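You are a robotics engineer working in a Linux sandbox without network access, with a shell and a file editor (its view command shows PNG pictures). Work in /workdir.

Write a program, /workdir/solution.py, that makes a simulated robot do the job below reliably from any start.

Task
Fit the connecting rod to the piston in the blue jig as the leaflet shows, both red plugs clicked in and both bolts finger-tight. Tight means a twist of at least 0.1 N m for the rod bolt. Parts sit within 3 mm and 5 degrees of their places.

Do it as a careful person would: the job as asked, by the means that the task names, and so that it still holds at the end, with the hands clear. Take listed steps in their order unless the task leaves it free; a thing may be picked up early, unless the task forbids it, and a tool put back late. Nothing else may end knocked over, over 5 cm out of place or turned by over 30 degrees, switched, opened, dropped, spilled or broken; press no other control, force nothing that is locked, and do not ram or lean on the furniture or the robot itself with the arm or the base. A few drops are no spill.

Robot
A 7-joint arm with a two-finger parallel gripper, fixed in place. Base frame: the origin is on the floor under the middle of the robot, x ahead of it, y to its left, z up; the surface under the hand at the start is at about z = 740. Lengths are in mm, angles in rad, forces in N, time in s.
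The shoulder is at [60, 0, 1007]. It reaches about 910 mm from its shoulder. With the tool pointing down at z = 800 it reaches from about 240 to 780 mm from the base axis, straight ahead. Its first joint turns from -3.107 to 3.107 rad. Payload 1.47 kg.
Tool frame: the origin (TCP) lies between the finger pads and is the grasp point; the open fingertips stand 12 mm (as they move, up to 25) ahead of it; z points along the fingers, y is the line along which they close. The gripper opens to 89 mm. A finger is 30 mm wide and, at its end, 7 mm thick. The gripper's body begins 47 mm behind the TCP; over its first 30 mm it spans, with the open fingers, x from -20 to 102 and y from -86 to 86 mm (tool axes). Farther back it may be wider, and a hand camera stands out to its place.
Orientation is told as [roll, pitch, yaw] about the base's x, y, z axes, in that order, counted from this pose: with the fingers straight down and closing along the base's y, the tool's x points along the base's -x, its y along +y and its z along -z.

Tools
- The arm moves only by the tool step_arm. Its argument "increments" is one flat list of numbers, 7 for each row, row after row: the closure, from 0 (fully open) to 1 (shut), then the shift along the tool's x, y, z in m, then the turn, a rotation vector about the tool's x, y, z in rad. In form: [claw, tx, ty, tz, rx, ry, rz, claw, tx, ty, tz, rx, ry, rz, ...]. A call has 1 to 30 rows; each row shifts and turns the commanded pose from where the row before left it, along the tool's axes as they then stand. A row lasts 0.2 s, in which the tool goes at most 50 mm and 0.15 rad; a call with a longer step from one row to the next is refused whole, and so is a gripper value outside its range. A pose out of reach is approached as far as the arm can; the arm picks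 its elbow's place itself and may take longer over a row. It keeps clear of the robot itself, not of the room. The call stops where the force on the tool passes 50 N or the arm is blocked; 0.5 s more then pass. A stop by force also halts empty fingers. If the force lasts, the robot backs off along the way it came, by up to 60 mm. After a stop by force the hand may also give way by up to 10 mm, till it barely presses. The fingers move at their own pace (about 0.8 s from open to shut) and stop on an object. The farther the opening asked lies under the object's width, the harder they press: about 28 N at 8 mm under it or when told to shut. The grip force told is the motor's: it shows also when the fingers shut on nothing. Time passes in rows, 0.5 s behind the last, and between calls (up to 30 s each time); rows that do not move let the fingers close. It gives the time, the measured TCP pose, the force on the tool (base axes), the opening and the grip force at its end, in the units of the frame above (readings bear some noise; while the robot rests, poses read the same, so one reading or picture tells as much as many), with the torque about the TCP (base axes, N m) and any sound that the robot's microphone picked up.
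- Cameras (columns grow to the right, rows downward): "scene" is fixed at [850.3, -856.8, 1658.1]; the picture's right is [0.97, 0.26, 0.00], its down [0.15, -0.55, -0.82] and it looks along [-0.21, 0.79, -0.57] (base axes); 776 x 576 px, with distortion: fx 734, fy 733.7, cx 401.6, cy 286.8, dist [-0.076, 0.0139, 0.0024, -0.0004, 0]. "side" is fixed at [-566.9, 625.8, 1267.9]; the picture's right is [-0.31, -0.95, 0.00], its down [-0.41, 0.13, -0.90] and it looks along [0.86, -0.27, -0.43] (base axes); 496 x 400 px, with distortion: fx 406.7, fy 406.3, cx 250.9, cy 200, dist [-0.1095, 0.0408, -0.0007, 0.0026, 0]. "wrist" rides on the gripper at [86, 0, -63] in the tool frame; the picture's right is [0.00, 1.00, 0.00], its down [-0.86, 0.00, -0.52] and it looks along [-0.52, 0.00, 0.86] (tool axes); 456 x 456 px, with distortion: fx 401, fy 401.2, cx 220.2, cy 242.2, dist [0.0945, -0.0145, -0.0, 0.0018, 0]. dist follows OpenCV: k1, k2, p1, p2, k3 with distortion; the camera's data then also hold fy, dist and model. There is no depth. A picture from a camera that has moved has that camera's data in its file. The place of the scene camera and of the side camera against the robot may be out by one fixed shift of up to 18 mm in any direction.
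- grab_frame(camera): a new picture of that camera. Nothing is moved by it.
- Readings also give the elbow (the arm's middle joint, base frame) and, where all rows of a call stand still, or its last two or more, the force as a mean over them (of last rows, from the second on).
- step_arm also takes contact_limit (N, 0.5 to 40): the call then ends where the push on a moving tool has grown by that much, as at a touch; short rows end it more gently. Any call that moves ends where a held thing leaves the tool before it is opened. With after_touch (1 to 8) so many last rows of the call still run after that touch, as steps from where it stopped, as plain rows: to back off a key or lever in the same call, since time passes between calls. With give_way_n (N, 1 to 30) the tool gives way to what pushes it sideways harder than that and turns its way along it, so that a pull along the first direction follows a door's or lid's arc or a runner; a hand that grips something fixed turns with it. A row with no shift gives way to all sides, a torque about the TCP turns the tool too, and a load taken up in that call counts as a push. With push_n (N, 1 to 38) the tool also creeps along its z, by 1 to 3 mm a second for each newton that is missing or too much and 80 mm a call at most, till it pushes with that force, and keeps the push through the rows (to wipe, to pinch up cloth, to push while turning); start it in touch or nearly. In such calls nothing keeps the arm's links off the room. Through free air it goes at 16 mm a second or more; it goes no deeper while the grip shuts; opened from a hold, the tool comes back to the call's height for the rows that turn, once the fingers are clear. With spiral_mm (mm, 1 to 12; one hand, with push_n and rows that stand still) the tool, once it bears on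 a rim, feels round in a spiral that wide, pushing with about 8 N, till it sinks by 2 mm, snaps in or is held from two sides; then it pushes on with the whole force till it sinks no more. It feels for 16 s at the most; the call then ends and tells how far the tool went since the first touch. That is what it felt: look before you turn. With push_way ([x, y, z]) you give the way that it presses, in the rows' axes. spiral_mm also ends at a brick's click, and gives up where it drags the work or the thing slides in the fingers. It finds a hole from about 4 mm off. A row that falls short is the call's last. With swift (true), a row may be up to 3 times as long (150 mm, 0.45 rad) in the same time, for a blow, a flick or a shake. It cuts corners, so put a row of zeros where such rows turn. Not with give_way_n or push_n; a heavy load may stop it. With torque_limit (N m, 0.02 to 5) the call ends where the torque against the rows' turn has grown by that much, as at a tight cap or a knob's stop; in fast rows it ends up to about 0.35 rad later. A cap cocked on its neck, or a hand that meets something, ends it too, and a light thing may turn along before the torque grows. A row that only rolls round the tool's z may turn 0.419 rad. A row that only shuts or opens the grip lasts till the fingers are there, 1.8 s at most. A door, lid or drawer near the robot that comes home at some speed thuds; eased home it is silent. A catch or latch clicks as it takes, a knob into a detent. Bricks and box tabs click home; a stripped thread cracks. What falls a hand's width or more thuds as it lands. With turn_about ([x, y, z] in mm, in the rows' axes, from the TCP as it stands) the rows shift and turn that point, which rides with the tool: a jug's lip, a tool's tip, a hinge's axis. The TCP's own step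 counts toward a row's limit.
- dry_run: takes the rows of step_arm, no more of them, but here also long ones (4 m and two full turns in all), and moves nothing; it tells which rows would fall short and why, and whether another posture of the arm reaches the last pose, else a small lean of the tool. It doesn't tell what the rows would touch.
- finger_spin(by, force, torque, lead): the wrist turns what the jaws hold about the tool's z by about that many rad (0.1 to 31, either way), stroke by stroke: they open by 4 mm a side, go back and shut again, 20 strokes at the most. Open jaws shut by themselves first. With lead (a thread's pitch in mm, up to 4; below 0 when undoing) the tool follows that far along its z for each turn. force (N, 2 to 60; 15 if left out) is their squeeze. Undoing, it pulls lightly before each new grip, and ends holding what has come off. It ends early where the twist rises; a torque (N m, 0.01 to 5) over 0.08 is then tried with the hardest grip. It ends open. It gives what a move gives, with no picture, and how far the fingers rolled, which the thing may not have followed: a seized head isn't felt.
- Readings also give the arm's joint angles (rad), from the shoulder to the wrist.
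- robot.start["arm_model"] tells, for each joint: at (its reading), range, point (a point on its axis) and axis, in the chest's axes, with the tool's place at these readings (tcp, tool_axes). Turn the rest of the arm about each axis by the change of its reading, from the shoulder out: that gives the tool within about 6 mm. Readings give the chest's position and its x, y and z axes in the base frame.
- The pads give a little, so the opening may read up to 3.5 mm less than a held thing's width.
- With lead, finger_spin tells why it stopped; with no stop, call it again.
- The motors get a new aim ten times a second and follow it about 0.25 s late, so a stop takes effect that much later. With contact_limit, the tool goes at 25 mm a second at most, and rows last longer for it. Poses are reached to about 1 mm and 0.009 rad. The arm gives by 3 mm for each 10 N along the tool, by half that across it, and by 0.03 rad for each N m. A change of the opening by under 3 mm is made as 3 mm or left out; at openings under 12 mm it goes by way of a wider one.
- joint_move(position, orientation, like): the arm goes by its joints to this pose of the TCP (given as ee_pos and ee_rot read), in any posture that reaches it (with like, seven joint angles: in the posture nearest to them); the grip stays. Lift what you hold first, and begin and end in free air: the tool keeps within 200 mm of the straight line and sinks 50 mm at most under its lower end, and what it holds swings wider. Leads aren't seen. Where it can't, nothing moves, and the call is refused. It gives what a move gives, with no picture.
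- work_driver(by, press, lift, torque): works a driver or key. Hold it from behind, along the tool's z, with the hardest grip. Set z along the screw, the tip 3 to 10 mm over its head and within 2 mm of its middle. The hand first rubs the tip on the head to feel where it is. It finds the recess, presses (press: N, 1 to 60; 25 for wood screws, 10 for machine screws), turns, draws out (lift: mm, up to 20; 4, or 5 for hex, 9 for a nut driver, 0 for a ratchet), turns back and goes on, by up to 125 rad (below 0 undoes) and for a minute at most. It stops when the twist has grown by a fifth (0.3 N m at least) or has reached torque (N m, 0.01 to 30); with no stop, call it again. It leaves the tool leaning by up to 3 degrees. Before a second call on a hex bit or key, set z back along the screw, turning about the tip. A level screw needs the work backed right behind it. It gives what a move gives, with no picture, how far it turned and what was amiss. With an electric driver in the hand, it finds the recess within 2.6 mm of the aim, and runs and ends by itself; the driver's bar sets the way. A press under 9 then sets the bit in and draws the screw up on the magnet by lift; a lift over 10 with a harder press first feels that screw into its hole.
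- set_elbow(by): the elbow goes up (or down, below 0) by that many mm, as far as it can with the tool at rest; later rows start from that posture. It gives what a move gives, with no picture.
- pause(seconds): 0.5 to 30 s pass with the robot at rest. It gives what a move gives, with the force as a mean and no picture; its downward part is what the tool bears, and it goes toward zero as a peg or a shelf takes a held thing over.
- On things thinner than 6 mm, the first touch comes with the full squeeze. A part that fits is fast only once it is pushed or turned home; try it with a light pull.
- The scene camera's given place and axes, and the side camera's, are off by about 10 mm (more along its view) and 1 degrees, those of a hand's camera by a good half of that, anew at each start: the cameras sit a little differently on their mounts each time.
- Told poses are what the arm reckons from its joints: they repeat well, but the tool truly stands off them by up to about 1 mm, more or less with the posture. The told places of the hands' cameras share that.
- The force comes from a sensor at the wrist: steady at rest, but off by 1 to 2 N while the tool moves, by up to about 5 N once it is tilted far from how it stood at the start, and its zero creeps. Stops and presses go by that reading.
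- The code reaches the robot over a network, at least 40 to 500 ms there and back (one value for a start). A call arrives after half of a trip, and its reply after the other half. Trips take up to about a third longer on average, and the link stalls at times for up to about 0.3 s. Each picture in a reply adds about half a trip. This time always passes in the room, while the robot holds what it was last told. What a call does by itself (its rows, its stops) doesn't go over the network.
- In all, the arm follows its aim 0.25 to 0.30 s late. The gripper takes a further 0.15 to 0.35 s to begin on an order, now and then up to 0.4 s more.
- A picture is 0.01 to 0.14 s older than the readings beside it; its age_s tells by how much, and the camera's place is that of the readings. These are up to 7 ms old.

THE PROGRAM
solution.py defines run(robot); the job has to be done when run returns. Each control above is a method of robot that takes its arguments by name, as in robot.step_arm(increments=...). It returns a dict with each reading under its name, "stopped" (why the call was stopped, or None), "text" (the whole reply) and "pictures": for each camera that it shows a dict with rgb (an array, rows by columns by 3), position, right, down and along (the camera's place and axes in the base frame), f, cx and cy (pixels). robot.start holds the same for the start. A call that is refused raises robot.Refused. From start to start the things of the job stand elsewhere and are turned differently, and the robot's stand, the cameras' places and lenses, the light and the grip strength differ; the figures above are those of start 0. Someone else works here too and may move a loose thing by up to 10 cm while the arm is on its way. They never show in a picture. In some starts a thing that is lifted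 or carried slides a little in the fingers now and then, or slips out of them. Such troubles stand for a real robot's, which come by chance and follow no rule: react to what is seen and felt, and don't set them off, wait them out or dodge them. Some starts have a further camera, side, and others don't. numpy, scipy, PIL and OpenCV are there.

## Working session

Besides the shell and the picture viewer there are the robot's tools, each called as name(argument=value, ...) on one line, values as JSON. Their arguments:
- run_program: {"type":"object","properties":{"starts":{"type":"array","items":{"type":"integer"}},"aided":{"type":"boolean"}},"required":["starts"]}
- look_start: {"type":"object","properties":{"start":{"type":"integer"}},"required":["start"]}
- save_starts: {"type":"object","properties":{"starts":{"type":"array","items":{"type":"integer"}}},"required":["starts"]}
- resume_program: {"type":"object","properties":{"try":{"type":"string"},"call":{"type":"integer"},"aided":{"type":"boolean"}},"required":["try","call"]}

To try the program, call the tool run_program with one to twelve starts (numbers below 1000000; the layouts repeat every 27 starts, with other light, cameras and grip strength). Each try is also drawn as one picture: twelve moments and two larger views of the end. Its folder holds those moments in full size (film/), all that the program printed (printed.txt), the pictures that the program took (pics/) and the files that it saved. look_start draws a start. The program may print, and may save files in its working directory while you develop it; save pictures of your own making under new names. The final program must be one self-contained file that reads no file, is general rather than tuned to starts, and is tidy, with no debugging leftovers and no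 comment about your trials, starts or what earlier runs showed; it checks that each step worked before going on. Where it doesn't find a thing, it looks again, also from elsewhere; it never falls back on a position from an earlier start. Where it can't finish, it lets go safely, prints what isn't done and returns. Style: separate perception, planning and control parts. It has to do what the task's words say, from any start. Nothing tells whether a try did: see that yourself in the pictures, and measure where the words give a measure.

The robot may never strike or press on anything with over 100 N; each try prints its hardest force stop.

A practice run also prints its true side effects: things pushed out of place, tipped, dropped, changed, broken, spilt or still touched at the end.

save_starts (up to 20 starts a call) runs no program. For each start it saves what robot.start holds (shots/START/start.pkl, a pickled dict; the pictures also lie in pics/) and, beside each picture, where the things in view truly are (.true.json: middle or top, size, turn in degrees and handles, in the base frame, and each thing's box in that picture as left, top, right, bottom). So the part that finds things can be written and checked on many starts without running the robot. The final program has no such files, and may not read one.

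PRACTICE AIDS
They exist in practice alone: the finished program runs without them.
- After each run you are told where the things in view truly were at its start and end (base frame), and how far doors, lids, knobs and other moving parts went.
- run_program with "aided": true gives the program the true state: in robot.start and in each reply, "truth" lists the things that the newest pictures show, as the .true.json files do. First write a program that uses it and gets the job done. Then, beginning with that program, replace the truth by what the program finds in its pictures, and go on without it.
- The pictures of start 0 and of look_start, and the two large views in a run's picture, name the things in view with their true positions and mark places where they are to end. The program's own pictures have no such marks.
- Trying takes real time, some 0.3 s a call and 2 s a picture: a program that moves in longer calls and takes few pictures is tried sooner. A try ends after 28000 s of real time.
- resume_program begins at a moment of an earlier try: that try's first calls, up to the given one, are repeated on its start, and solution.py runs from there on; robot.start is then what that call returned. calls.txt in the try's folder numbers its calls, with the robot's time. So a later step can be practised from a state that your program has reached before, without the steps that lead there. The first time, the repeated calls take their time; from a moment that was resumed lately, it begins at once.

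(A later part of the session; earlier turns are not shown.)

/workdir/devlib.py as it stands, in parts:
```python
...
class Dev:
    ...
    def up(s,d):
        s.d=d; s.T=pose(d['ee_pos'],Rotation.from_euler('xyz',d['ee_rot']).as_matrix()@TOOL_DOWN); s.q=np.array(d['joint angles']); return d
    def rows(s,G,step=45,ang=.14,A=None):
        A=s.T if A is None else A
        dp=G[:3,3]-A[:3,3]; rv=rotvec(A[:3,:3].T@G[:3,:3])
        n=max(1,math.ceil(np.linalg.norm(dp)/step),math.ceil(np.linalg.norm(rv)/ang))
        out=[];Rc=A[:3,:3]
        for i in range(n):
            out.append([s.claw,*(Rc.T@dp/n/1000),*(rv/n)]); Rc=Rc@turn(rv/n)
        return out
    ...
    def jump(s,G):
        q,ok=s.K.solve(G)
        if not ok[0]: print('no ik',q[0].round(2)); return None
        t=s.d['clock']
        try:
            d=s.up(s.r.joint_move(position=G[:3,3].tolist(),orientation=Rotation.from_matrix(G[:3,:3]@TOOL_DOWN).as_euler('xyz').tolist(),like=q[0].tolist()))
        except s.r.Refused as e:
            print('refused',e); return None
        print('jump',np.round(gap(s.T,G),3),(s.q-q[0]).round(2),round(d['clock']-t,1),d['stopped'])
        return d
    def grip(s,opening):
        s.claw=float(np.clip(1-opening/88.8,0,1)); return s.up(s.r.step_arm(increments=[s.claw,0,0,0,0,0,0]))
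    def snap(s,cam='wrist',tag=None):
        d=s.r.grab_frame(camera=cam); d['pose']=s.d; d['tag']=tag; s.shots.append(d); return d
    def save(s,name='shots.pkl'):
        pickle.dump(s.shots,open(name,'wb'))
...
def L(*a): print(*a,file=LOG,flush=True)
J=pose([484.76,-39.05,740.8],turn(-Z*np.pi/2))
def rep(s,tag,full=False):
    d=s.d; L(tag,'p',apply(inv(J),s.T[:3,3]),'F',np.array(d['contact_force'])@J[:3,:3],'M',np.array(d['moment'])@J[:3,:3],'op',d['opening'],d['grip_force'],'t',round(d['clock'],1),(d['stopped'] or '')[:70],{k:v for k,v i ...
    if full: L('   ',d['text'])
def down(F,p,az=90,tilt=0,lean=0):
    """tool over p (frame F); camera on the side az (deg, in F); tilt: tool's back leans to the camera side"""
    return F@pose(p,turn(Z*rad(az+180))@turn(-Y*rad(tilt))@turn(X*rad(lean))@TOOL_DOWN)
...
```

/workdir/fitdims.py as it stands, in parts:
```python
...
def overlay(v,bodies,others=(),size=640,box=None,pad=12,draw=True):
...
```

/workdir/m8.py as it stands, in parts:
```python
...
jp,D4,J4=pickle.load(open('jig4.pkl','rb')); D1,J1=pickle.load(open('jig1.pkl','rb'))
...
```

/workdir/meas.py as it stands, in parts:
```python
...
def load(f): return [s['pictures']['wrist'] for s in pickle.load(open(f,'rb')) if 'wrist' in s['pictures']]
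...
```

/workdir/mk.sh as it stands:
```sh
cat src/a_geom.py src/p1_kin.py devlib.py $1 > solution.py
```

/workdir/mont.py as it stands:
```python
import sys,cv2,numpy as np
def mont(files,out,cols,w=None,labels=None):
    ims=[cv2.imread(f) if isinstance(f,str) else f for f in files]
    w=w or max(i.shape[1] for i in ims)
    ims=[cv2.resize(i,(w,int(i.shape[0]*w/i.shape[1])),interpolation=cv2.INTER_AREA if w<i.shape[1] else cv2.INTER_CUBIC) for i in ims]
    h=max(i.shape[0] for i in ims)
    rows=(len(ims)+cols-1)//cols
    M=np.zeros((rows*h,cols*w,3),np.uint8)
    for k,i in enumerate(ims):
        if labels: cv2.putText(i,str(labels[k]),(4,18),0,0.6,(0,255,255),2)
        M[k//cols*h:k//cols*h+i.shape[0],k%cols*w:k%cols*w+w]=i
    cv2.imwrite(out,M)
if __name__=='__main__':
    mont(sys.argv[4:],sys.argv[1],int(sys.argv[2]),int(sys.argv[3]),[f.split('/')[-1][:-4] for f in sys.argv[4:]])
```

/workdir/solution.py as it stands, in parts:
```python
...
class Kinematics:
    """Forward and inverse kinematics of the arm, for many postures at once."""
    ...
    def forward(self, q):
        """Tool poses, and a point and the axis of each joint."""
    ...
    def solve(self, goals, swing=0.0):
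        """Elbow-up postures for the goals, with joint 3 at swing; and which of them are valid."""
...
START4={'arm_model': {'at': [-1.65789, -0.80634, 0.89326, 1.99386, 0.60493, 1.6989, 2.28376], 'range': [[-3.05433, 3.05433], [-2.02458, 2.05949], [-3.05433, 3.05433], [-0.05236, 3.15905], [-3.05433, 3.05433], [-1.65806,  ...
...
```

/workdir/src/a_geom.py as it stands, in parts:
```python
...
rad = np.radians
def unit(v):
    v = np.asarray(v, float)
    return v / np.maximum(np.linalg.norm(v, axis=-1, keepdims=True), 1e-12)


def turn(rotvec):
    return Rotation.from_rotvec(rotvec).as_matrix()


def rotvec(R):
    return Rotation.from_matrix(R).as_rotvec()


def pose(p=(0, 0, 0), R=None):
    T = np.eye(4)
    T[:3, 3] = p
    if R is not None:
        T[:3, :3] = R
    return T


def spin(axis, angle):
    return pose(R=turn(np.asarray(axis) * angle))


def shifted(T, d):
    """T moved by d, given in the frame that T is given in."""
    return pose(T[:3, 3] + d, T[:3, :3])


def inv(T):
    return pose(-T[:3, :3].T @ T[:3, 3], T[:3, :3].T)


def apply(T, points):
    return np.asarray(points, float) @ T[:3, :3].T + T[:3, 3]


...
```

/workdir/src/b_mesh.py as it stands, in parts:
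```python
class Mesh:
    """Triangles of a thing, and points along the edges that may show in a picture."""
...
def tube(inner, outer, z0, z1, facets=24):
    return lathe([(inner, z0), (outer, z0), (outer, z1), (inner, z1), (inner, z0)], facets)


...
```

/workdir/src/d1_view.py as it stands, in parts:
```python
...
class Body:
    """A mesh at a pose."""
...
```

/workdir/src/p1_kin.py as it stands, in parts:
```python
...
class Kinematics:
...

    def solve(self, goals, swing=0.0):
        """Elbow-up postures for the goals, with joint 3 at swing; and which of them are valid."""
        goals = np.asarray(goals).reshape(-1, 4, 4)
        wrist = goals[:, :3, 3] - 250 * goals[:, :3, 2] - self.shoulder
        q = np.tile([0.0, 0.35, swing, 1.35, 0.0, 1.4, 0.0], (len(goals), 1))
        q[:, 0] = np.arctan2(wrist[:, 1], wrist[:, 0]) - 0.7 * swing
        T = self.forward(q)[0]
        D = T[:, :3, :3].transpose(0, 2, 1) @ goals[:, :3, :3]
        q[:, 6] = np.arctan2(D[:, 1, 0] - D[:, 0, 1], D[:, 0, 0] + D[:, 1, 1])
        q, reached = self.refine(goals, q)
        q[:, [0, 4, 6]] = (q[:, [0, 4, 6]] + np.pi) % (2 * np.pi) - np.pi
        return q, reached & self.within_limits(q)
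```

```bash
cd /workdir && sed 's/ q \[.*//' runs/013_start4/log.txt | cut -c1-130
```

```text
[0. 0. 0.] 1 cmd [0. 0. 0.] err [-0.2  1.   0.2] [0. 0. 2.]
[0.5 0.  0. ] 1 cmd [0.5 0.  0. ] err [-0.6  0.9  0.1] [0. 0. 0.]
[0.5 0.  0. ] 1 cmd [ 1. -0.  0.] err [-0.1   1.1   1.39] [0. 0. 0.]
[0.5 0.  0. ] 1 cmd [ 1.5 -0.   0. ] err [-0.5   1.    0.49] [0. 0. 0.]
[0.5 0.  0. ] 1 cmd [ 2. -0.  0.] err [0.1  1.2  0.39] [0. 0. 0.]
[0.5 0.  0. ] 1 cmd [ 2.5 -0.  -0. ] err [-0.5   1.3   0.29] [0. 0. 0.]
[2. 0. 0.] 1 cmd [ 4.5 -0.   0. ] err [-0.4   1.    0.59] [0. 0. 0.]
[0. 0. 0.] 1 cmd [ 4.5 -0.   0. ] err [-0.5   1.2   0.49] [0. 0. 0.]
[-0.5 -0.  -0. ] 1 cmd [ 4. -0.  0.] err [0.   1.2  0.49] [0. 0. 0.]
[-0.5 -0.  -0. ] 1 cmd [ 3.5 -0.   0. ] err [-0.5   1.3   0.59] [0. 0. 0.]
[-0.5 -0.  -0. ] 1 cmd [ 3. -0.  0.] err [-0.1   1.2   0.59] [0. 0. 0.]
[-0.5 -0.  -0. ] 1 cmd [2.5 0.  0. ] err [-0.6   1.5   0.19] [0. 0. 0.]
[-0.5 -0.  -0. ] 1 cmd [2. 0. 0.] err [-0.2   1.3   0.39] [0. 0. 0.]
[-2. -0. -0.] 1 cmd [0. 0. 0.] err [-0.4  1.   0.6] [0. 0. 2.]
[10.  0.  0.] 1 cmd [10. -0.  0.] err [-0.2   1.29  1.38] [ 0. -2.  2.]
[-10.  -0.  -0.] 1 cmd [0. 0. 0.] err [-0.8  1.1  1. ] [0. 0. 0.]
[0. 0. 0.] 1 cmd [0. 0. 0.] err [-0.7  1.1  1. ] [0. 0. 0.]
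[0.  0.5 0. ] 1 cmd [0.  0.5 0. ] err [-0.59  1.7   1.19] [0. 0. 2.]
[0.  0.5 0. ] 1 cmd [0. 1. 0.] err [-0.39  1.1   0.99] [0. 0. 0.]
[0.  0.5 0. ] 1 cmd [0.  1.5 0. ] err [-0.59  1.7   0.99] [0. 0. 2.]
[0.  0.5 0. ] 1 cmd [0. 2. 0.] err [-0.39  1.    0.89] [0. 0. 0.]
[0.  0.5 0. ] 1 cmd [0.  2.5 0. ] err [-0.39  1.7   0.79] [0. 0. 2.]
[0. 2. 0.] 1 cmd [0.  4.5 0. ] err [-0.79  1.6   0.88] [0. 0. 2.]
[0. 0. 0.] 1 cmd [0.  4.5 0. ] err [-0.59  1.5   0.88] [0. 0. 0.]
[-0.  -0.5 -0. ] 1 cmd [0. 4. 0.] err [-0.59  2.    0.88] [0. 0. 0.]
[-0.  -0.5 -0. ] 1 cmd [0.  3.5 0. ] err [-0.19  1.2   0.69] [0. 0. 0.]
[-0.  -0.5 -0. ] 1 cmd [0. 3. 0.] err [-0.29  1.8   0.69] [0. 0. 0.]
[-0.  -0.5 -0. ] 1 cmd [0.  2.5 0. ] err [-0.09  1.4   0.89] [0. 0. 0.]
[-0.  -0.5 -0. ] 1 cmd [0. 2. 0.] err [-0.19  2.    0.89] [0. 0. 0.]
[-0. -2. -0.] 1 cmd [0. 0. 0.] err [0.1  1.8  0.99] [0. 0. 0.]
[ 0. 10.  0.] 1 cmd [ 0. 10.  0.] err [-1.08  1.51  1.17] [2. 0. 2.]
[ -0. -10.  -0.] 1 cmd [0. 0. 0.] err [-0.1  1.6  1. ] [0. 0. 0.]
[0. 0. 0.] 1 cmd [0. 0. 0.] err [-0.2  1.1  0.8] [0. 0. 0.]
[0.  0.  0.5] 1 cmd [-0.   0.   0.5] err [-0.2  1.1  0.3] [0. 0. 0.]
[0.  0.  0.5] 1 cmd [0. 0. 1.] err [-0.19  1.01  0.9 ] [0. 0. 0.]
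[0.  0.  0.5] 1 cmd [0.  0.  1.5] err [-0.19  1.01  0.3 ] [0. 0. 0.]
[0.  0.  0.5] 1 cmd [0. 0. 2.] err [0.01 1.11 0.9 ] [0. 0. 0.]
[0.  0.  0.5] 1 cmd [0.  0.  2.5] err [0.01 1.11 0.3 ] [0. 0. 0.]
[0. 0. 2.] 1 cmd [0.  0.  4.5] err [0.01 1.12 0.7 ] [0. 0. 0.]
[0. 0. 0.] 1 cmd [0.  0.  4.5] err [0.01 1.22 0.6 ] [0. 0. 0.]
[-0.  -0.  -0.5] 1 cmd [0. 0. 4.] err [0.01 1.22 1.1 ] [0. 0. 0.]
[-0.  -0.  -0.5] 1 cmd [0.  0.  3.5] err [-0.19  1.21  0.4 ] [0. 0. 0.]
[-0.  -0.  -0.5] 1 cmd [0. 0. 3.] err [-0.19  1.21  0.9 ] [0. 0. 0.]
[-0.  -0.  -0.5] 1 cmd [0.  0.  2.5] err [-0.19  1.11  0.5 ] [0. 0. 0.]
[-0.  -0.  -0.5] 1 cmd [ 0. -0.  2.] err [-0.19  1.11  1.1 ] [0. 0. 0.]
[-0. -0. -2.] 1 cmd [0. 0. 0.] err [-0.2  1.2  0.9] [0. 0. 0.]
[ 0.  0. 10.] 1 cmd [ 0.  0. 10.] err [0.02 1.33 1.2 ] [0. 0. 0.]
[ -0.  -0. -10.] 1 cmd [0. 0. 0.] err [-0.2  0.9  0.5] [0. 0. 0.]
[10.  0.  0.] 3 cmd [30. -0.  0.] err [0.2  0.75 0.64] [0. 0. 0.]
[0. 0. 0.] 5 cmd [30. -0.  0.] err [-0.2   0.75  0.54] [0. 0. 0.]
[ 0. 10.  0.] 3 cmd [30. 30.  0.] err [-0.05  1.36  0.95] [0. 0. 0.]
[ 0.  0. 10.] 3 cmd [30. 30. 30.] err [0.01 1.44 0.05] [0. 0. 0.]
[-10.  -0.  -0.] 3 cmd [-0. 30. 30.] err [-0.39  0.89  1.21] [0. 0. 0.]
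[0. 0. 0.] 5 cmd [-0. 30. 30.] err [-0.29  1.09  0.81] [0. 0. 0.]
[ -0. -10.  -0.] 3 cmd [-0.  0. 30.] err [-0.14  1.19  0.6 ] [0. 0. 0.]
[ -0.  -0. -10.] 3 cmd [-0.  0.  0.] err [-0.3  1.3  0.7] [0. 0. 2.]
touch 0 p [420.95   0.24  23.8 ] F [ 0.2 -0.3  0.7] M [0.01 0.06 0.  ] op 0.0 22.2 t 80.6 stopped in row 14: the force on the tool
  still p [420.95   0.24  23.8 ] F [ 0.4 -0.1  0.5] M [0.   0.07 0.  ] op 0.0 21.6 t 82.0  {'mean force': [-0.26, -0.34, 0.66]}
touch 24 p [420.85   0.54  24.9 ] F [ 0.1 -0.2  1. ] M [0.03 0.08 0.  ] op 24.0 0.1 t 88.9 stopped in row 14: the force on the too
  still p [420.75   0.54  24.9 ] F [ 0.2 -0.5  0.3] M [0.07 0.05 0.  ] op 24.0 0.1 t 90.3  {'mean force': [-0.35, -0.28, 0.35]}
touch 40 p [420.85   0.64  23.6 ] F [-0.2 -0.2  0.6] M [0.02 0.02 0.  ] op 40.0 0.1 t 96.9 stopped in row 13: the force on the too
  still p [420.95   0.64  23.7 ] F [0.1 0.2 0.1] M [-0.02  0.02  0.  ] op 40.0 0.1 t 98.3  {'mean force': [-0.09, -0.08, 0.27]}
touch 60 p [419.95   0.44  20.8 ] F [0.  0.3 0.8] M [-0.04  0.04  0.01] op 59.9 0.0 t 105.9 stopped in row 18: the force on the to
  still p [420.05   0.44  20.8 ] F [0.2 0.3 0.5] M [-0.03  0.07  0.01] op 59.9 0.1 t 107.3  {'mean force': [0.3, 0.01, 0.73]}
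touch 88 p [420.35  -0.06  12.2 ] F [-0.1  0.   1.3] M [-0.06  0.02 -0.02] op 88.0 0.4 t 116.7 stopped in row 26: the force on the
  still p [420.35  -0.06  12.3 ] F [0.3 0.1 0.9] M [-0.06  0.08 -0.01] op 88.0 0.1 t 118.2  {'mean force': [0.19, -0.27, 0.76]}
```

```bash
cd /workdir
cat >> devlib.py <<'E'
class Dev(Dev):
    def __init__(s,*a,**k):
        super().__init__(*a,**k); s.aim=s.T
    def jump(s,G):
        d=super().jump(G); s.aim=G; return d
    def go(s,G,step=45,**kw):
        A=s.aim; rows=s.rows(G,step,A=A); s.aim=G
        for i in range(0,len(rows),30):
            d=s.up(s.r.step_arm(increments=[float(x) for r in rows[i:i+30] for x in r],**kw))
            if d['stopped']:
                u=unit(G[:3,3]-A[:3,3])
                s.aim=s.T if 'measured one' in d['stopped'] else shifted(G,u*np.dot(s.T[:3,3]-G[:3,3],u)); break
        return d
    def by(s,d,step=45,**kw): return s.go(shifted(s.aim,J[:3,:3]@np.array(d,float)),step,**kw)
    def err(s): L('   err',(s.T[:3,3]-s.aim[:3,3])@J[:3,:3],rotvec(s.T[:3,:3]@s.aim[:3,:3].T)@J[:3,:3]*1000)
    def trace(s,d,n,tag,stop=40):
        for i in range(n):
            s.by(d); F=np.array(s.d['contact_force'])@J[:3,:3]
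            L('  ',tag,apply(inv(J),s.aim[:3,3]),apply(inv(J),s.T[:3,3]),F,s.d['opening'],s.d.get('sound',''),s.d.get('heard',''),[l for l in s.d['text'].split('\n') if 'click' in l or 'sound' in l],(s.d['stopped'] or '')[:50])
            if s.d['stopped'] or -F@unit(d)>stop: break
    def pick(s,G,op,up=230):
        s.jump(shifted(G,Z*up)); s.grip(op); s.go(shifted(G,Z*30),contact_limit=None) if 0 else s.go(shifted(G,Z*30),step=30); s.go(G,step=3,contact_limit=6); rep(s,'at')
        s.grip(0); rep(s,'gripped'); s.snap(tag='g'); H=s.T; s.by([0,0,20],5); s.by([0,0,up-20],30); s.snap(tag='h'); return H
def told(x,y,z,yaw): return pose([x-.8,y+.3,z+.8],turn(Z*rad(yaw)))
E
cat > e9.py <<'E'
def run(robot):
    s=Dev(robot)
    s.jump(down(J,[0,0,330])); s.grip(40)
    S=pose([459.9,-187,740.8],turn(Z*rad(-99)))
    s.jump(down(S,[0,0,260])); s.go(down(S,[0,0,185])); s.err(); s.go(down(S,[0,0,159.5]),step=3,contact_limit=8); s.err()
    s.grip(0); s.by([0,0,25],5)
    s.go(down(S,[0,0,350]),step=20); s.go(down(J,[0,0,350]),step=20)
    s.go(down(J,[0,0,250]),step=15,contact_limit=8); s.err()
    s.go(down(J,[0,0,182]),step=3,contact_limit=8); rep(s,'in')
    s.grip(40); s.by([0,0,80])
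    P=pose([462.2,96.1,762],turn(Z*rad(112+180)))
    H=inv(s.pick(down(P,[-30,0,16],az=180,tilt=20),42))@P
    at=lambda x: J@pose([x,0,60.7])@inv(H)
    s.jump(shifted(at(-85),Z*200)); s.go(at(-85),step=30); s.err(); s.snap(tag='pin')
    s.go(at(-33),step=1.5,contact_limit=10); rep(s,'pin in')
    s.grip(42); s.by([-50,0,0],20); s.grip(6)
    s.go(down(J,[-110,0,60.7-3+12.2],az=180,tilt=35),step=10); s.snap(tag='push')
    s.go(down(J,[-32-26.2-2,0,60.7-3+12.2],az=180,tilt=35),step=2,contact_limit=15); rep(s,'pushed'); s.by([-30,0,0]); s.snap(tag='push'); s.by([0,0,200])
    P=told(447,174,767,79+180)@pose([-3,0,0])
    H=inv(s.pick(down(P,[-26.2,0,12.5],az=180,tilt=20),30))@P
    at=lambda x: J@pose([x,0,60.7])@inv(H)
    s.jump(shifted(at(-75),Z*200)); s.go(at(-75),step=30); s.snap(tag='plug')
    s.go(at(-50),step=1.5,contact_limit=10); rep(s,'plug in'); L(apply(inv(J),(s.T@H)[:3,3])); s.snap(tag='plug')
    s.trace([1.5,0,0],16,'plugL',30); s.snap(tag='plug')
    s.by([-3,0,0]); s.grip(30); s.by([-30,0,0],10); s.snap(tag='plug'); s.by([0,0,200])
    P=told(411,-304,767,81)@pose([-3,0,0])
    H=inv(s.pick(down(P@spin(X,rad(-15)),[-18.5,0,15],az=0),30))@P@spin(X,rad(-15))
    at=lambda x: J@pose([x,0,60.7])@spin(X,rad(55))@spin(Z,np.pi)@inv(H)
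    s.jump(shifted(at(70),J[:3,:3]@[0,-100,200])); s.go(shifted(at(70),J[:3,:3]@[0,-70,30]),step=20,contact_limit=10); s.go(at(70),step=5,contact_limit=10); rep(s,'before'); s.snap(tag='plug')
    s.go(at(50),step=1.5,contact_limit=10); rep(s,'plug in'); L(apply(inv(J),(s.T@H)[:3,3])); s.snap(tag='plug')
    s.trace([-1.5,0,0],16,'plugR',35); s.snap(tag='plug')
    s.by([3,0,0]); s.grip(30); s.by([0,-70,40],10); s.snap(tag='plug'); s.by([0,0,200])
    s.jump(down(J,[0,-110,200],az=-100,tilt=15)); s.snap(tag='end')
    s.save()
E
sh mk.sh e9.py
```

```text
(no output)
```

run_program(starts=[4])

```text
start 4: the program crashed; ended at 143 s after 84 calls; force stops 1, the hardest at 50 N; side effects: rod plug1 is still touched; picture: runs/014_start4/film.png
truly, at the start (base frame, mm): connecting rod middle [461.0, -188.0, 831.0], turned -99.0 degrees; rod bearing cap middle [390.0, -494.0, 757.0], turned -19.0 degrees; bare piston middle [486.0, -40.0, 790.0], turned -90.0 degrees; gudgeon pin middle [463.0, 96.0, 761.0], turned 112.0 degrees; bearing shell middle [348.0, -166.0, 753.0], turned -69.0 degrees; bearing shell middle [453.0, -405.0, 753.0], turned -68.0 degrees; yellow transit core middle [552.0, -481.0, 768.0], turned 63.0 degrees; dowel sleeve middle [549.0, 57.0, 748.0], turned -148.0 degrees; dowel sleeve middle [528.0, 104.0, 756.0], turned 123.0 degrees; red pin plug middle [447.0, 174.0, 767.0], turned 79.0 degrees; red pin plug middle [411.0, -304.0, 767.0], turned 81.0 degrees; rod bolt middle [609.0, 244.0, 747.0], turned 50.0 degrees; rod bolt middle [358.0, 25.0, 747.0], turned -61.0 degrees; orange rod stand middle [471.0, -189.0, 816.0], turned -99.0 degrees; narrow parts board middle [501.0, -310.0, 753.0], turned -92.0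 degrees; wide parts board middle [467.0, 175.0, 759.0], turned -94.0 degrees
truly, at the end (base frame, mm): connecting rod middle [486.0, -40.0, 859.0], turned -90.0 degrees; rod bearing cap middle [390.0, -494.0, 757.0], turned -19.0 degrees; bare piston middle [486.0, -40.0, 790.0], turned -90.0 degrees; gudgeon pin middle [486.0, -37.0, 801.0], turned 90.0 degrees; bearing shell middle [348.0, -166.0, 753.0], turned -69.0 degrees; bearing shell middle [453.0, -405.0, 753.0], turned -68.0 degrees; yellow transit core middle [552.0, -481.0, 768.0], turned 63.0 degrees; dowel sleeve middle [549.0, 57.0, 748.0], turned -148.0 degrees; dowel sleeve middle [528.0, 104.0, 756.0], turned 123.0 degrees; red pin plug middle [447.0, 174.0, 767.0], turned 79.0 degrees; red pin plug middle [410.0, -303.0, 997.0], turned -3.0 degrees; rod bolt middle [609.0, 244.0, 747.0], turned 50.0 degrees; rod bolt middle [358.0, 25.0, 747.0], turned -61.0 degrees; orange rod stand middle [471.0, -189.0, 816.0], turned -99.0 degrees; narrow parts board middle [500.0, -311.0, 753.0], turned -94.0 degrees
Traceback (most recent call last):
  File "solution.py", line 298, in run
    s.jump(shifted(at(70),J[:3,:3]@[0,-100,200])); s.go(shifted(at(70),J[:3,:3]@[0,-70,30]),step=20,contact_limit=10); s.go(at(70),step=5,contact_limit=10); rep(s,'before'); s.snap(tag='plug')
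    ~~~~~~^^^^^^^^^^^^^^^^^^^^^^^^^^^^^^^^^^^^^^^
  File "solution.py", line 250, in jump
    d=super().jump(G); s.aim=G; return d
  File "solution.py", line 238, in jump
    d=s.up(s.r.joint_move(position=T[:3,3].tolist(),orientation=Rotation.from_matrix(T[:3,:3]@TOOL_DOWN).as_euler('xyz').tolist(),like=qi.tolist()))
           ~~~~~~~~~~~~~~^^^^^^^^^^^^^^^^^^^^^^^^^^^^^^^^^^^^^^^^^^^^^^^^^^^^^^^^^^^^^^^^^^^^^^^^^^^^^^^^^^^^^^^^^^^^^^^^^^^^^^^^^^^^^^^^^^^^^^^^^^
Refused: it found no way there; nothing moved
```

```bash
cd /workdir && cut -c1-170 runs/014_start4/log.txt
```

```text
   err [0.1 0.2 1. ] [2.6  3.64 1.49]
   err [-0.  -0.2  0.4] [0.62 3.95 1.49]
   err [0.15 0.34 0.7 ] [-2.    2.   -3.59]
in p [  0.45   0.44 188.  ] F [ 0.5  0.2 -2.8] M [0.03 0.03 0.01] op 24.0 28.0 t 31.1 stopped in row 23: the force on the tool changed by as much as was ask {}
at p [-162.95  -34.06   37.8 ] F [-0.2  0.   1.3] M [-0.02  0.04  0.01] op 42.9 0.1 t 43.6  {}
gripped p [-163.15  -33.96   38.  ] F [0.  0.1 1. ] M [0.   0.07 0.02] op 26.7 27.9 t 45.7  {'mean force': [0.05, 0.13, 1.19]}
   err [-0.32  0.12  0.1 ] [-1.88 -1.   -0.72]
pin in p [-62.85   0.04  78.2 ] F [-0.1  0.4 -2.7] M [0.03 0.21 0.03] op 26.7 27.9 t 63.9  {}
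pushed p [-61.15  -0.66  71.5 ] F [-0.4 -0.4  0.9] M [0.07 0.1  0.04] op 5.1 0.1 t 75.4  {}
at p [-242.75  -32.96   67.9 ] F [ 0.6 -0.1  0.6] M [0.03 0.13 0.01] op 30.0 0.1 t 88.0 stopped in row 11: the force on the tool changed by as much as was ask {}
gripped p [-242.65  -32.56   68.1 ] F [ 0.2 -0.3  0.8] M [0.07 0.06 0.02] op 0.0 21.4 t 89.6  {'mean force': [-0.14, -0.35, 0.91]}
plug in p [-77.25   0.74 102.7 ] F [-0.3  0.1  1.1] M [0.   0.02 0.01] op 0.0 21.1 t 103.5  {}
[-50.34   0.34  61.6 ]
   plugL [-75.41   0.3  101.8 ] [-75.15   0.74 102.7 ] [0.4 0.3 0.9] 0.0   [] 
   plugL [-73.91   0.3  101.8 ] [-74.25   0.84 102.6 ] [0.2 0.4 0.9] 0.0   [] 
   plugL [-72.41   0.3  101.8 ] [-72.15   0.64 102.7 ] [-0.2  0.2  1. ] 0.0   [] 
   plugL [-70.91   0.3  101.8 ] [-70.95   1.64 102.8 ] [0.5 0.2 0.9] 0.0   [] 
   plugL [-69.41   0.3  101.8 ] [-69.55   1.34 102.8 ] [ 0.2 -0.1  1.1] 0.0   [] 
   plugL [-67.91   0.3  101.8 ] [-68.25   1.14 102.5 ] [0.2 0.3 1.3] 0.0   [] 
   plugL [-66.41   0.3  101.8 ] [-66.75   1.14 102.5 ] [0.3 0.4 0.9] 0.0   [] 
   plugL [-64.91   0.3  101.8 ] [-65.25   0.94 102.5 ] [ 0.6 -0.   1.3] 0.0   [] 
   plugL [-63.41   0.3  101.8 ] [-63.85   1.34 102.9 ] [-1.5  0.4  0.7] 0.0   [] 
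   plugL [-61.91   0.3  101.8 ] [-63.55   1.34 103.1 ] [-3.8  0.5  0.7] 0.0   [] 
   plugL [-60.41   0.3  101.8 ] [-63.55   1.34 103.  ] [-5.9 -0.1  1.8] 0.0   [] 
   plugL [-58.91   0.3  101.8 ] [-63.55   1.34 103.1 ] [-7.2 -0.4  2.1] 0.0   [] 
   plugL [-57.41   0.3  101.8 ] [-63.15   1.04 103.5 ] [-10.   -2.6   3.4] 0.0   [] 
   plugL [-55.91   0.3  101.8 ] [-62.55   1.24 104.5 ] [-11.1  -2.9   3.6] 0.0   [] 
   plugL [-54.41   0.3  101.8 ] [-62.35   1.24 104.7 ] [-13.4  -3.7   4.4] 0.0   [] 
   plugL [-52.91   0.3  101.8 ] [-62.25   1.14 104.8 ] [-14.7  -3.4   3.9] 0.0   [] 
at p [285.35 -82.06  41.8 ] F [-0.1 -0.1  0.1] M [0.   0.01 0.01] op 30.0 0.1 t 136.5  {}
gripped p [285.15 -82.06  41.9 ] F [-0.6  0.1  0.4] M [-0.03 -0.03  0.05] op 15.7 28.0 t 138.0  {'mean force': [0.11, 0.38, 0.49]}
```

```bash
cd /workdir && tail -4 runs/014_start4/calls.txt; cat > t3.py <<'E'
import os; os.chdir('/tmp')
exec(open('/workdir/solution.py').read())
K=Kinematics(START4)
P=told(411,-304,767,81)@pose([-3,0,0]); G=down(P@spin(X,rad(-15)),[-18.5,0,15],az=0); H=inv(G)@P@spin(X,rad(-15))
q0=K.solve(shifted(G,Z*230))[0][0]
for lean in (55,45,35):
  at=lambda x: J@pose([x,0,60.7])@spin(X,rad(lean))@spin(Z,np.pi)@inv(H)
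  print(K.solve(at(50)))
at=lambda x: J@pose([x,0,60.7])@spin(X,rad(55))@spin(Z,np.pi)@inv(H)
q1=K.solve(shifted(at(70),J[:3,:3]@[0,-100,200]))[0][0]
for s in np.linspace(0,1,7):
    qi=q0+s*(q1-q0); T,p,a=K.forward(qi); print(qi,T[0,:3,3].round(),T[0,:3,2],p[0,3].round(),p[0,5].round())
print(K.points.round(1),K.zero)
E
python3 t3.py; python3 -c "
from mont import mont
import glob
f=sorted(glob.glob('runs/014_start4/pics/*_wrist.png'))[1:]
mont(f[:12],'v/a.png',6,300)"
```

```text
80 138.2 s grab_frame
81 139.9 s step_arm
82 142.0 s step_arm
83 142.2 s grab_frame
(array([[-0.34,  0.04,  0.  ,  2.7 ,  2.63,  0.6 ,  1.8 ]]), array([ True]))
(array([[-0.26,  0.04,  0.  ,  2.59,  2.52,  0.32,  1.98]]), array([ True]))
(array([[-0.16,  0.07,  0.  ,  2.52,  2.14,  0.1 ,  2.45]]), array([ True]))
[-0.82 -0.17  0.    2.16  0.2   0.95 -2.33] [ 403. -324. 1012.] [ 0.26 -0.04 -0.97] [  61.   -2. 1305.] [ 296. -254. 1236.]
[-0.77 -0.32  0.    2.31  0.33  0.88 -2.42] [ 411. -278. 1026.] [ 0.38 -0.02 -0.92] [  29.   30. 1302.] [ 276. -210. 1235.]
[-0.72 -0.47  0.    2.45  0.46  0.8  -2.5 ] [ 413. -236. 1035.] [ 0.5  -0.01 -0.87] [  -6.   58. 1292.] [ 253. -170. 1227.]
[-0.67 -0.63  0.    2.6   0.6   0.73 -2.58] [ 408. -199. 1038.] [ 0.6  0.  -0.8] [ -42.   80. 1275.] [ 229. -134. 1212.]
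[-0.62 -0.78  0.    2.75  0.73  0.65 -2.66] [ 399. -169. 1035.] [ 0.69  0.01 -0.73] [ -78.   98. 1252.] [ 204. -103. 1191.]
[-0.57 -0.93  0.    2.9   0.87  0.58 -2.74] [ 387. -145. 1026.] [ 0.76  0.01 -0.65] [-112.  110. 1224.] [ 179.  -76. 1164.]
[-0.52 -1.09  0.    3.05  1.    0.5  -2.82] [ 372. -128. 1010.] [ 0.82  0.   -0.57] [-144.  116. 1190.] [ 157.  -55. 1132.]
[[  59.8   -0.1 1007.2]
 [  59.8   -0.1 1007.2]
 [  78.1  210.6 1210. ]
 [ 116.9  184.3 1233.7]
 [ 366.7  -37.9 1341. ]
 [ 366.7  -37.9 1341. ]
 [ 416.5  -95.3 1244.1]] [-1.66 -0.81  0.89  1.99  0.6   1.7   2.28]
```

View /workdir/v/a.png

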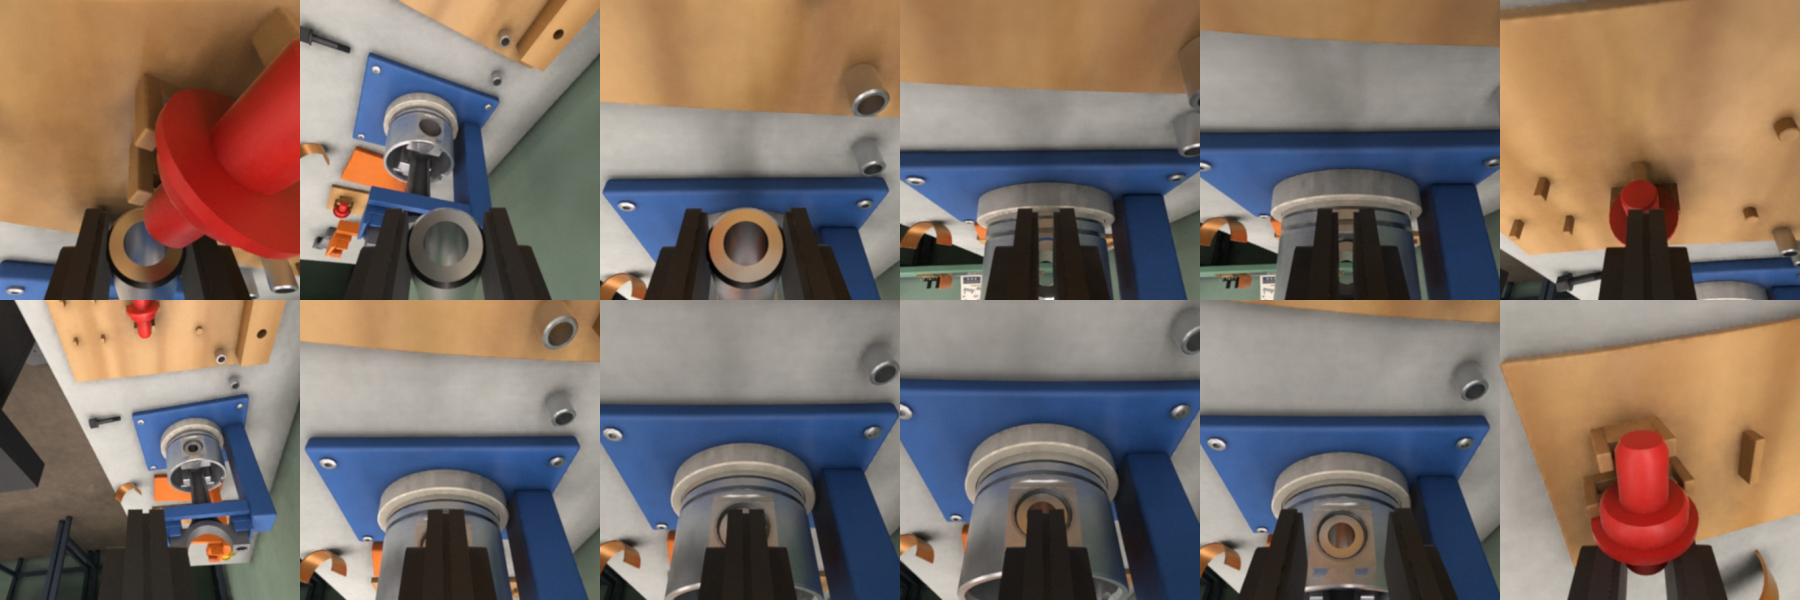

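```bash
cd /workdir && python3 - <<'E'
s=open('src/p1_kin.py').read()
s=s.replace('def solve(self, goals, swing=0.0):','def solve(self, goals, swing=0.0, bend=1.4):').replace('[0.0, 0.35, swing, 1.35, 0.0, 1.4, 0.0]','[0.0, 0.35, swing, 1.35, 0.0, bend, 0.0]')
open('src/p1_kin.py','w').write(s)
s=open('devlib.py').read()
s=s.replace('''        q,ok=s.K.solve(G)
        if not ok[0]: raise''','''        q,ok=s.K.solve(G,getattr(s,'swing',0),getattr(s,'bend',1.4)); L('   q',q[0])
        if not ok[0]: raise''')
open('devlib.py','w').write(s)
E
cat > t3.py <<'E'
import os; os.chdir('/tmp')
exec(open('/workdir/solution.py').read())
K=Kinematics(START4)
H=inv(down(np.eye(4),[-18.5,0,15],az=0))
for side,F in ((1,spin(Z,np.pi)),(-1,np.eye(4))):
  for lean in (55,):
    at=lambda x: J@pose([x,0,60.7])@spin(X,rad(lean))@F@inv(H)
    for sw,b in((0,1.4),(0,-.6),(.6,-.6),(-.6,-.6)):
      for G in (at(50*side),shifted(at(70*side),J[:3,:3]@[0,-70,30]),shifted(at(70*side),J[:3,:3]@[0,-70,130])): print(side,sw,b,K.solve(G,sw,b))
E
sh mk.sh e9.py; python3 t3.py; sed -n 30,42p runs/014_start4/calls.txt
```

```text
1 0 1.4 (array([[-0.34,  0.04,  0.  ,  2.7 ,  2.63,  0.6 ,  1.8 ]]), array([ True]))
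1 0 1.4 (array([[-0.49, -0.26,  0.  ,  2.91,  2.33,  0.56,  2.  ]]), array([ True]))
1 0 1.4 (array([[-0.35, -0.68,  0.  ,  2.95,  1.77,  0.29,  2.73]]), array([ True]))
1 0 -0.6 (array([[-0.54,  0.49,  0.  ,  2.84, -0.48, -1.13, -1.68]]), array([ True]))
1 0 -0.6 (array([[-0.87,  0.3 ,  0.  ,  3.02, -0.79, -1.09, -1.73]]), array([ True]))
1 0 -0.6 (array([[-1.02, -0.25,  0.  ,  2.95, -1.37, -0.79, -1.03]]), array([ True]))
1 0.6 -0.6 (array([[-1.12,  0.57,  0.6 ,  2.88, -0.32, -1.02, -2.02]]), array([ True]))
1 0.6 -0.6 (array([[-1.49,  0.35,  0.6 ,  3.05, -0.7 , -0.96, -1.92]]), array([ True]))
1 0.6 -0.6 (array([[-1.62, -0.3 ,  0.6 ,  2.93, -1.35, -0.94, -0.98]]), array([ True]))
1 -0.6 -0.6 (array([[ 0.07,  0.61, -0.6 ,  2.8 , -0.57, -1.28, -1.35]]), array([ True]))
1 -0.6 -0.6 (array([[-0.24,  0.39, -0.6 ,  2.99, -0.84, -1.24, -1.55]]), array([ True]))
1 -0.6 -0.6 (array([[-0.42, -0.31, -0.6 ,  2.96, -1.37, -0.63, -1.09]]), array([ True]))
-1 0 1.4 (array([[ 0.15,  0.49,  0.  ,  2.92,  0.14, -1.23,  1.61]]), array([ True]))
-1 0 1.4 (array([[ 0.39,  0.32,  0.  ,  3.15,  0.33, -1.27,  1.7 ]]), array([False]))
-1 0 1.4 (array([[-0.32, -0.82,  0.  ,  3.18, -1.35, -0.27,  2.71]]), array([False]))
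-1 0 -0.6 (array([[ 0.15,  0.49,  0.  ,  2.92,  0.14, -1.23,  1.61]]), array([ True]))
-1 0 -0.6 (array([[ 0.39,  0.32,  0.  ,  3.15,  0.33, -1.27,  1.7 ]]), array([False]))
-1 0 -0.6 (array([[ 0.72, -0.52,  0.  ,  3.14,  1.14, -0.64,  0.98]]), array([False]))
-1 0.6 -0.6 (array([[-0.44,  0.6 ,  0.6 ,  2.9 ,  0.26, -1.28,  1.27]]), array([ True]))
-1 0.6 -0.6 (array([[-0.21,  0.4 ,  0.6 ,  3.13,  0.42, -1.34,  1.48]]), array([False]))
-1 0.6 -0.6 (array([[-0.79, -0.91,  0.6 ,  3.14, -1.14, -0.63,  2.83]]), array([False]))
-1 -0.6 -0.6 (array([[ 0.74,  0.59, -0.6 ,  2.92, -0.01, -1.21,  1.96]]), array([ True]))
-1 -0.6 -0.6 (array([[ 0.98,  0.37, -0.6 ,  3.16,  0.22, -1.21,  1.91]]), array([False]))
-1 -0.6 -0.6 (array([[ 1.34, -0.59, -0.6 ,  3.09,  1.21, -0.93,  0.78]]), array([False]))
30 65.2 s step_arm
31 66.6 s step_arm
32 68.2 s step_arm
33 69.3 s step_arm
34 69.5 s grab_frame
35 75.4 s step_arm
36 76.4 s step_arm
37 76.6 s grab_frame
38 79.3 s step_arm
39 81.4 s joint_move
40 82.8 s step_arm
41 85.0 s step_arm
42 88.0 s step_arm
```

```bash
cd /workdir && cat > t4.py <<'E'
exec(open('m8.py').read().split("plug=lambda")[0])
import json
V=V7[:21]+V6[:9]
b=Body(Mesh([tube(39,43,12,88)]),J4)
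ims=[overlay(v,[b],size=450,draw=False) for v in V]
mont([ims[i] for i in (2,5,8,10,13,15,18,23)],'v/a.png',4)
for i in range(27):
    try: th=json.load(open(f'shots/{i}/pics/000_scene.true.json'))['things']
    except Exception as e: continue
    d={t['name']:t for t in th}
    p=d['bare piston']; J=pose([*p['centre'][:2],740],turn(Z*rad(p['yaw'])))
    r=d.get('rod leaflet') or d.get('leaflet')
    xs=[(round(apply(inv(J),t['centre'])[0]),t['name'][:8]) for t in th if 'leafl' not in t['name'] and 'board' not in t['name']]
    w=d.get('wide parts board')
    print(i,r and (apply(inv(J),r['centre']).round(),r['size'],(r['yaw']-p['yaw'])%360),min(xs),max(xs),w and apply(inv(J),w['centre'])[:2].round())
E
python3 t4.py
```

```text
0 (array([-583.,  -11.,  133.]), [420.0, 193.0, 265.0], 11.0) (-286, 'rod bolt') (433, 'yellow t') None
1 (array([-544.,  -13.,  133.]), [420.0, 193.0, 265.0], 355.0) (-272, 'gudgeon ') (392, 'yellow t') None
3 None (-324, 'dowel sl') (432, 'rod bear') None
4 None (-284, 'rod bolt') (454, 'rod bear') [-215.  -19.]
5 None (-212, 'red pin ') (483, 'yellow t') None
6 None (-327, 'rod bolt') (478, 'bearing ') [-199.  -30.]
8 None (-263, 'rod bolt') (430, 'yellow t') None
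9 None (-308, 'rod bolt') (450, 'bearing ') None
11 None (-223, 'dowel sl') (480, 'bearing ') None
13 None (-273, 'rod bolt') (463, 'rod bear') None
14 None (-210, 'red pin ') (494, 'bearing ') None
15 None (-304, 'rod bolt') (440, 'rod bear') None
18 None (-301, 'rod bolt') (490, 'rod bear') None
19 (array([-540.,   47.,  133.]), [420.0, 193.0, 265.0], 0.0) (-186, 'red pin ') (400, 'bearing ') [-193.  -12.]
20 None (-296, 'rod bolt') (459, 'rod bear') None
22 None (-258, 'dowel sl') (448, 'rod bear') [-205.  -10.]
23 None (-247, 'dowel sl') (470, 'bearing ') None
24 None (-212, 'red pin ') (456, 'bearing ') [-214.  -19.]
25 None (-325, 'dowel sl') (483, 'rod bear') None
26 None (-258, 'dowel sl') (460, 'rod bear') None
```

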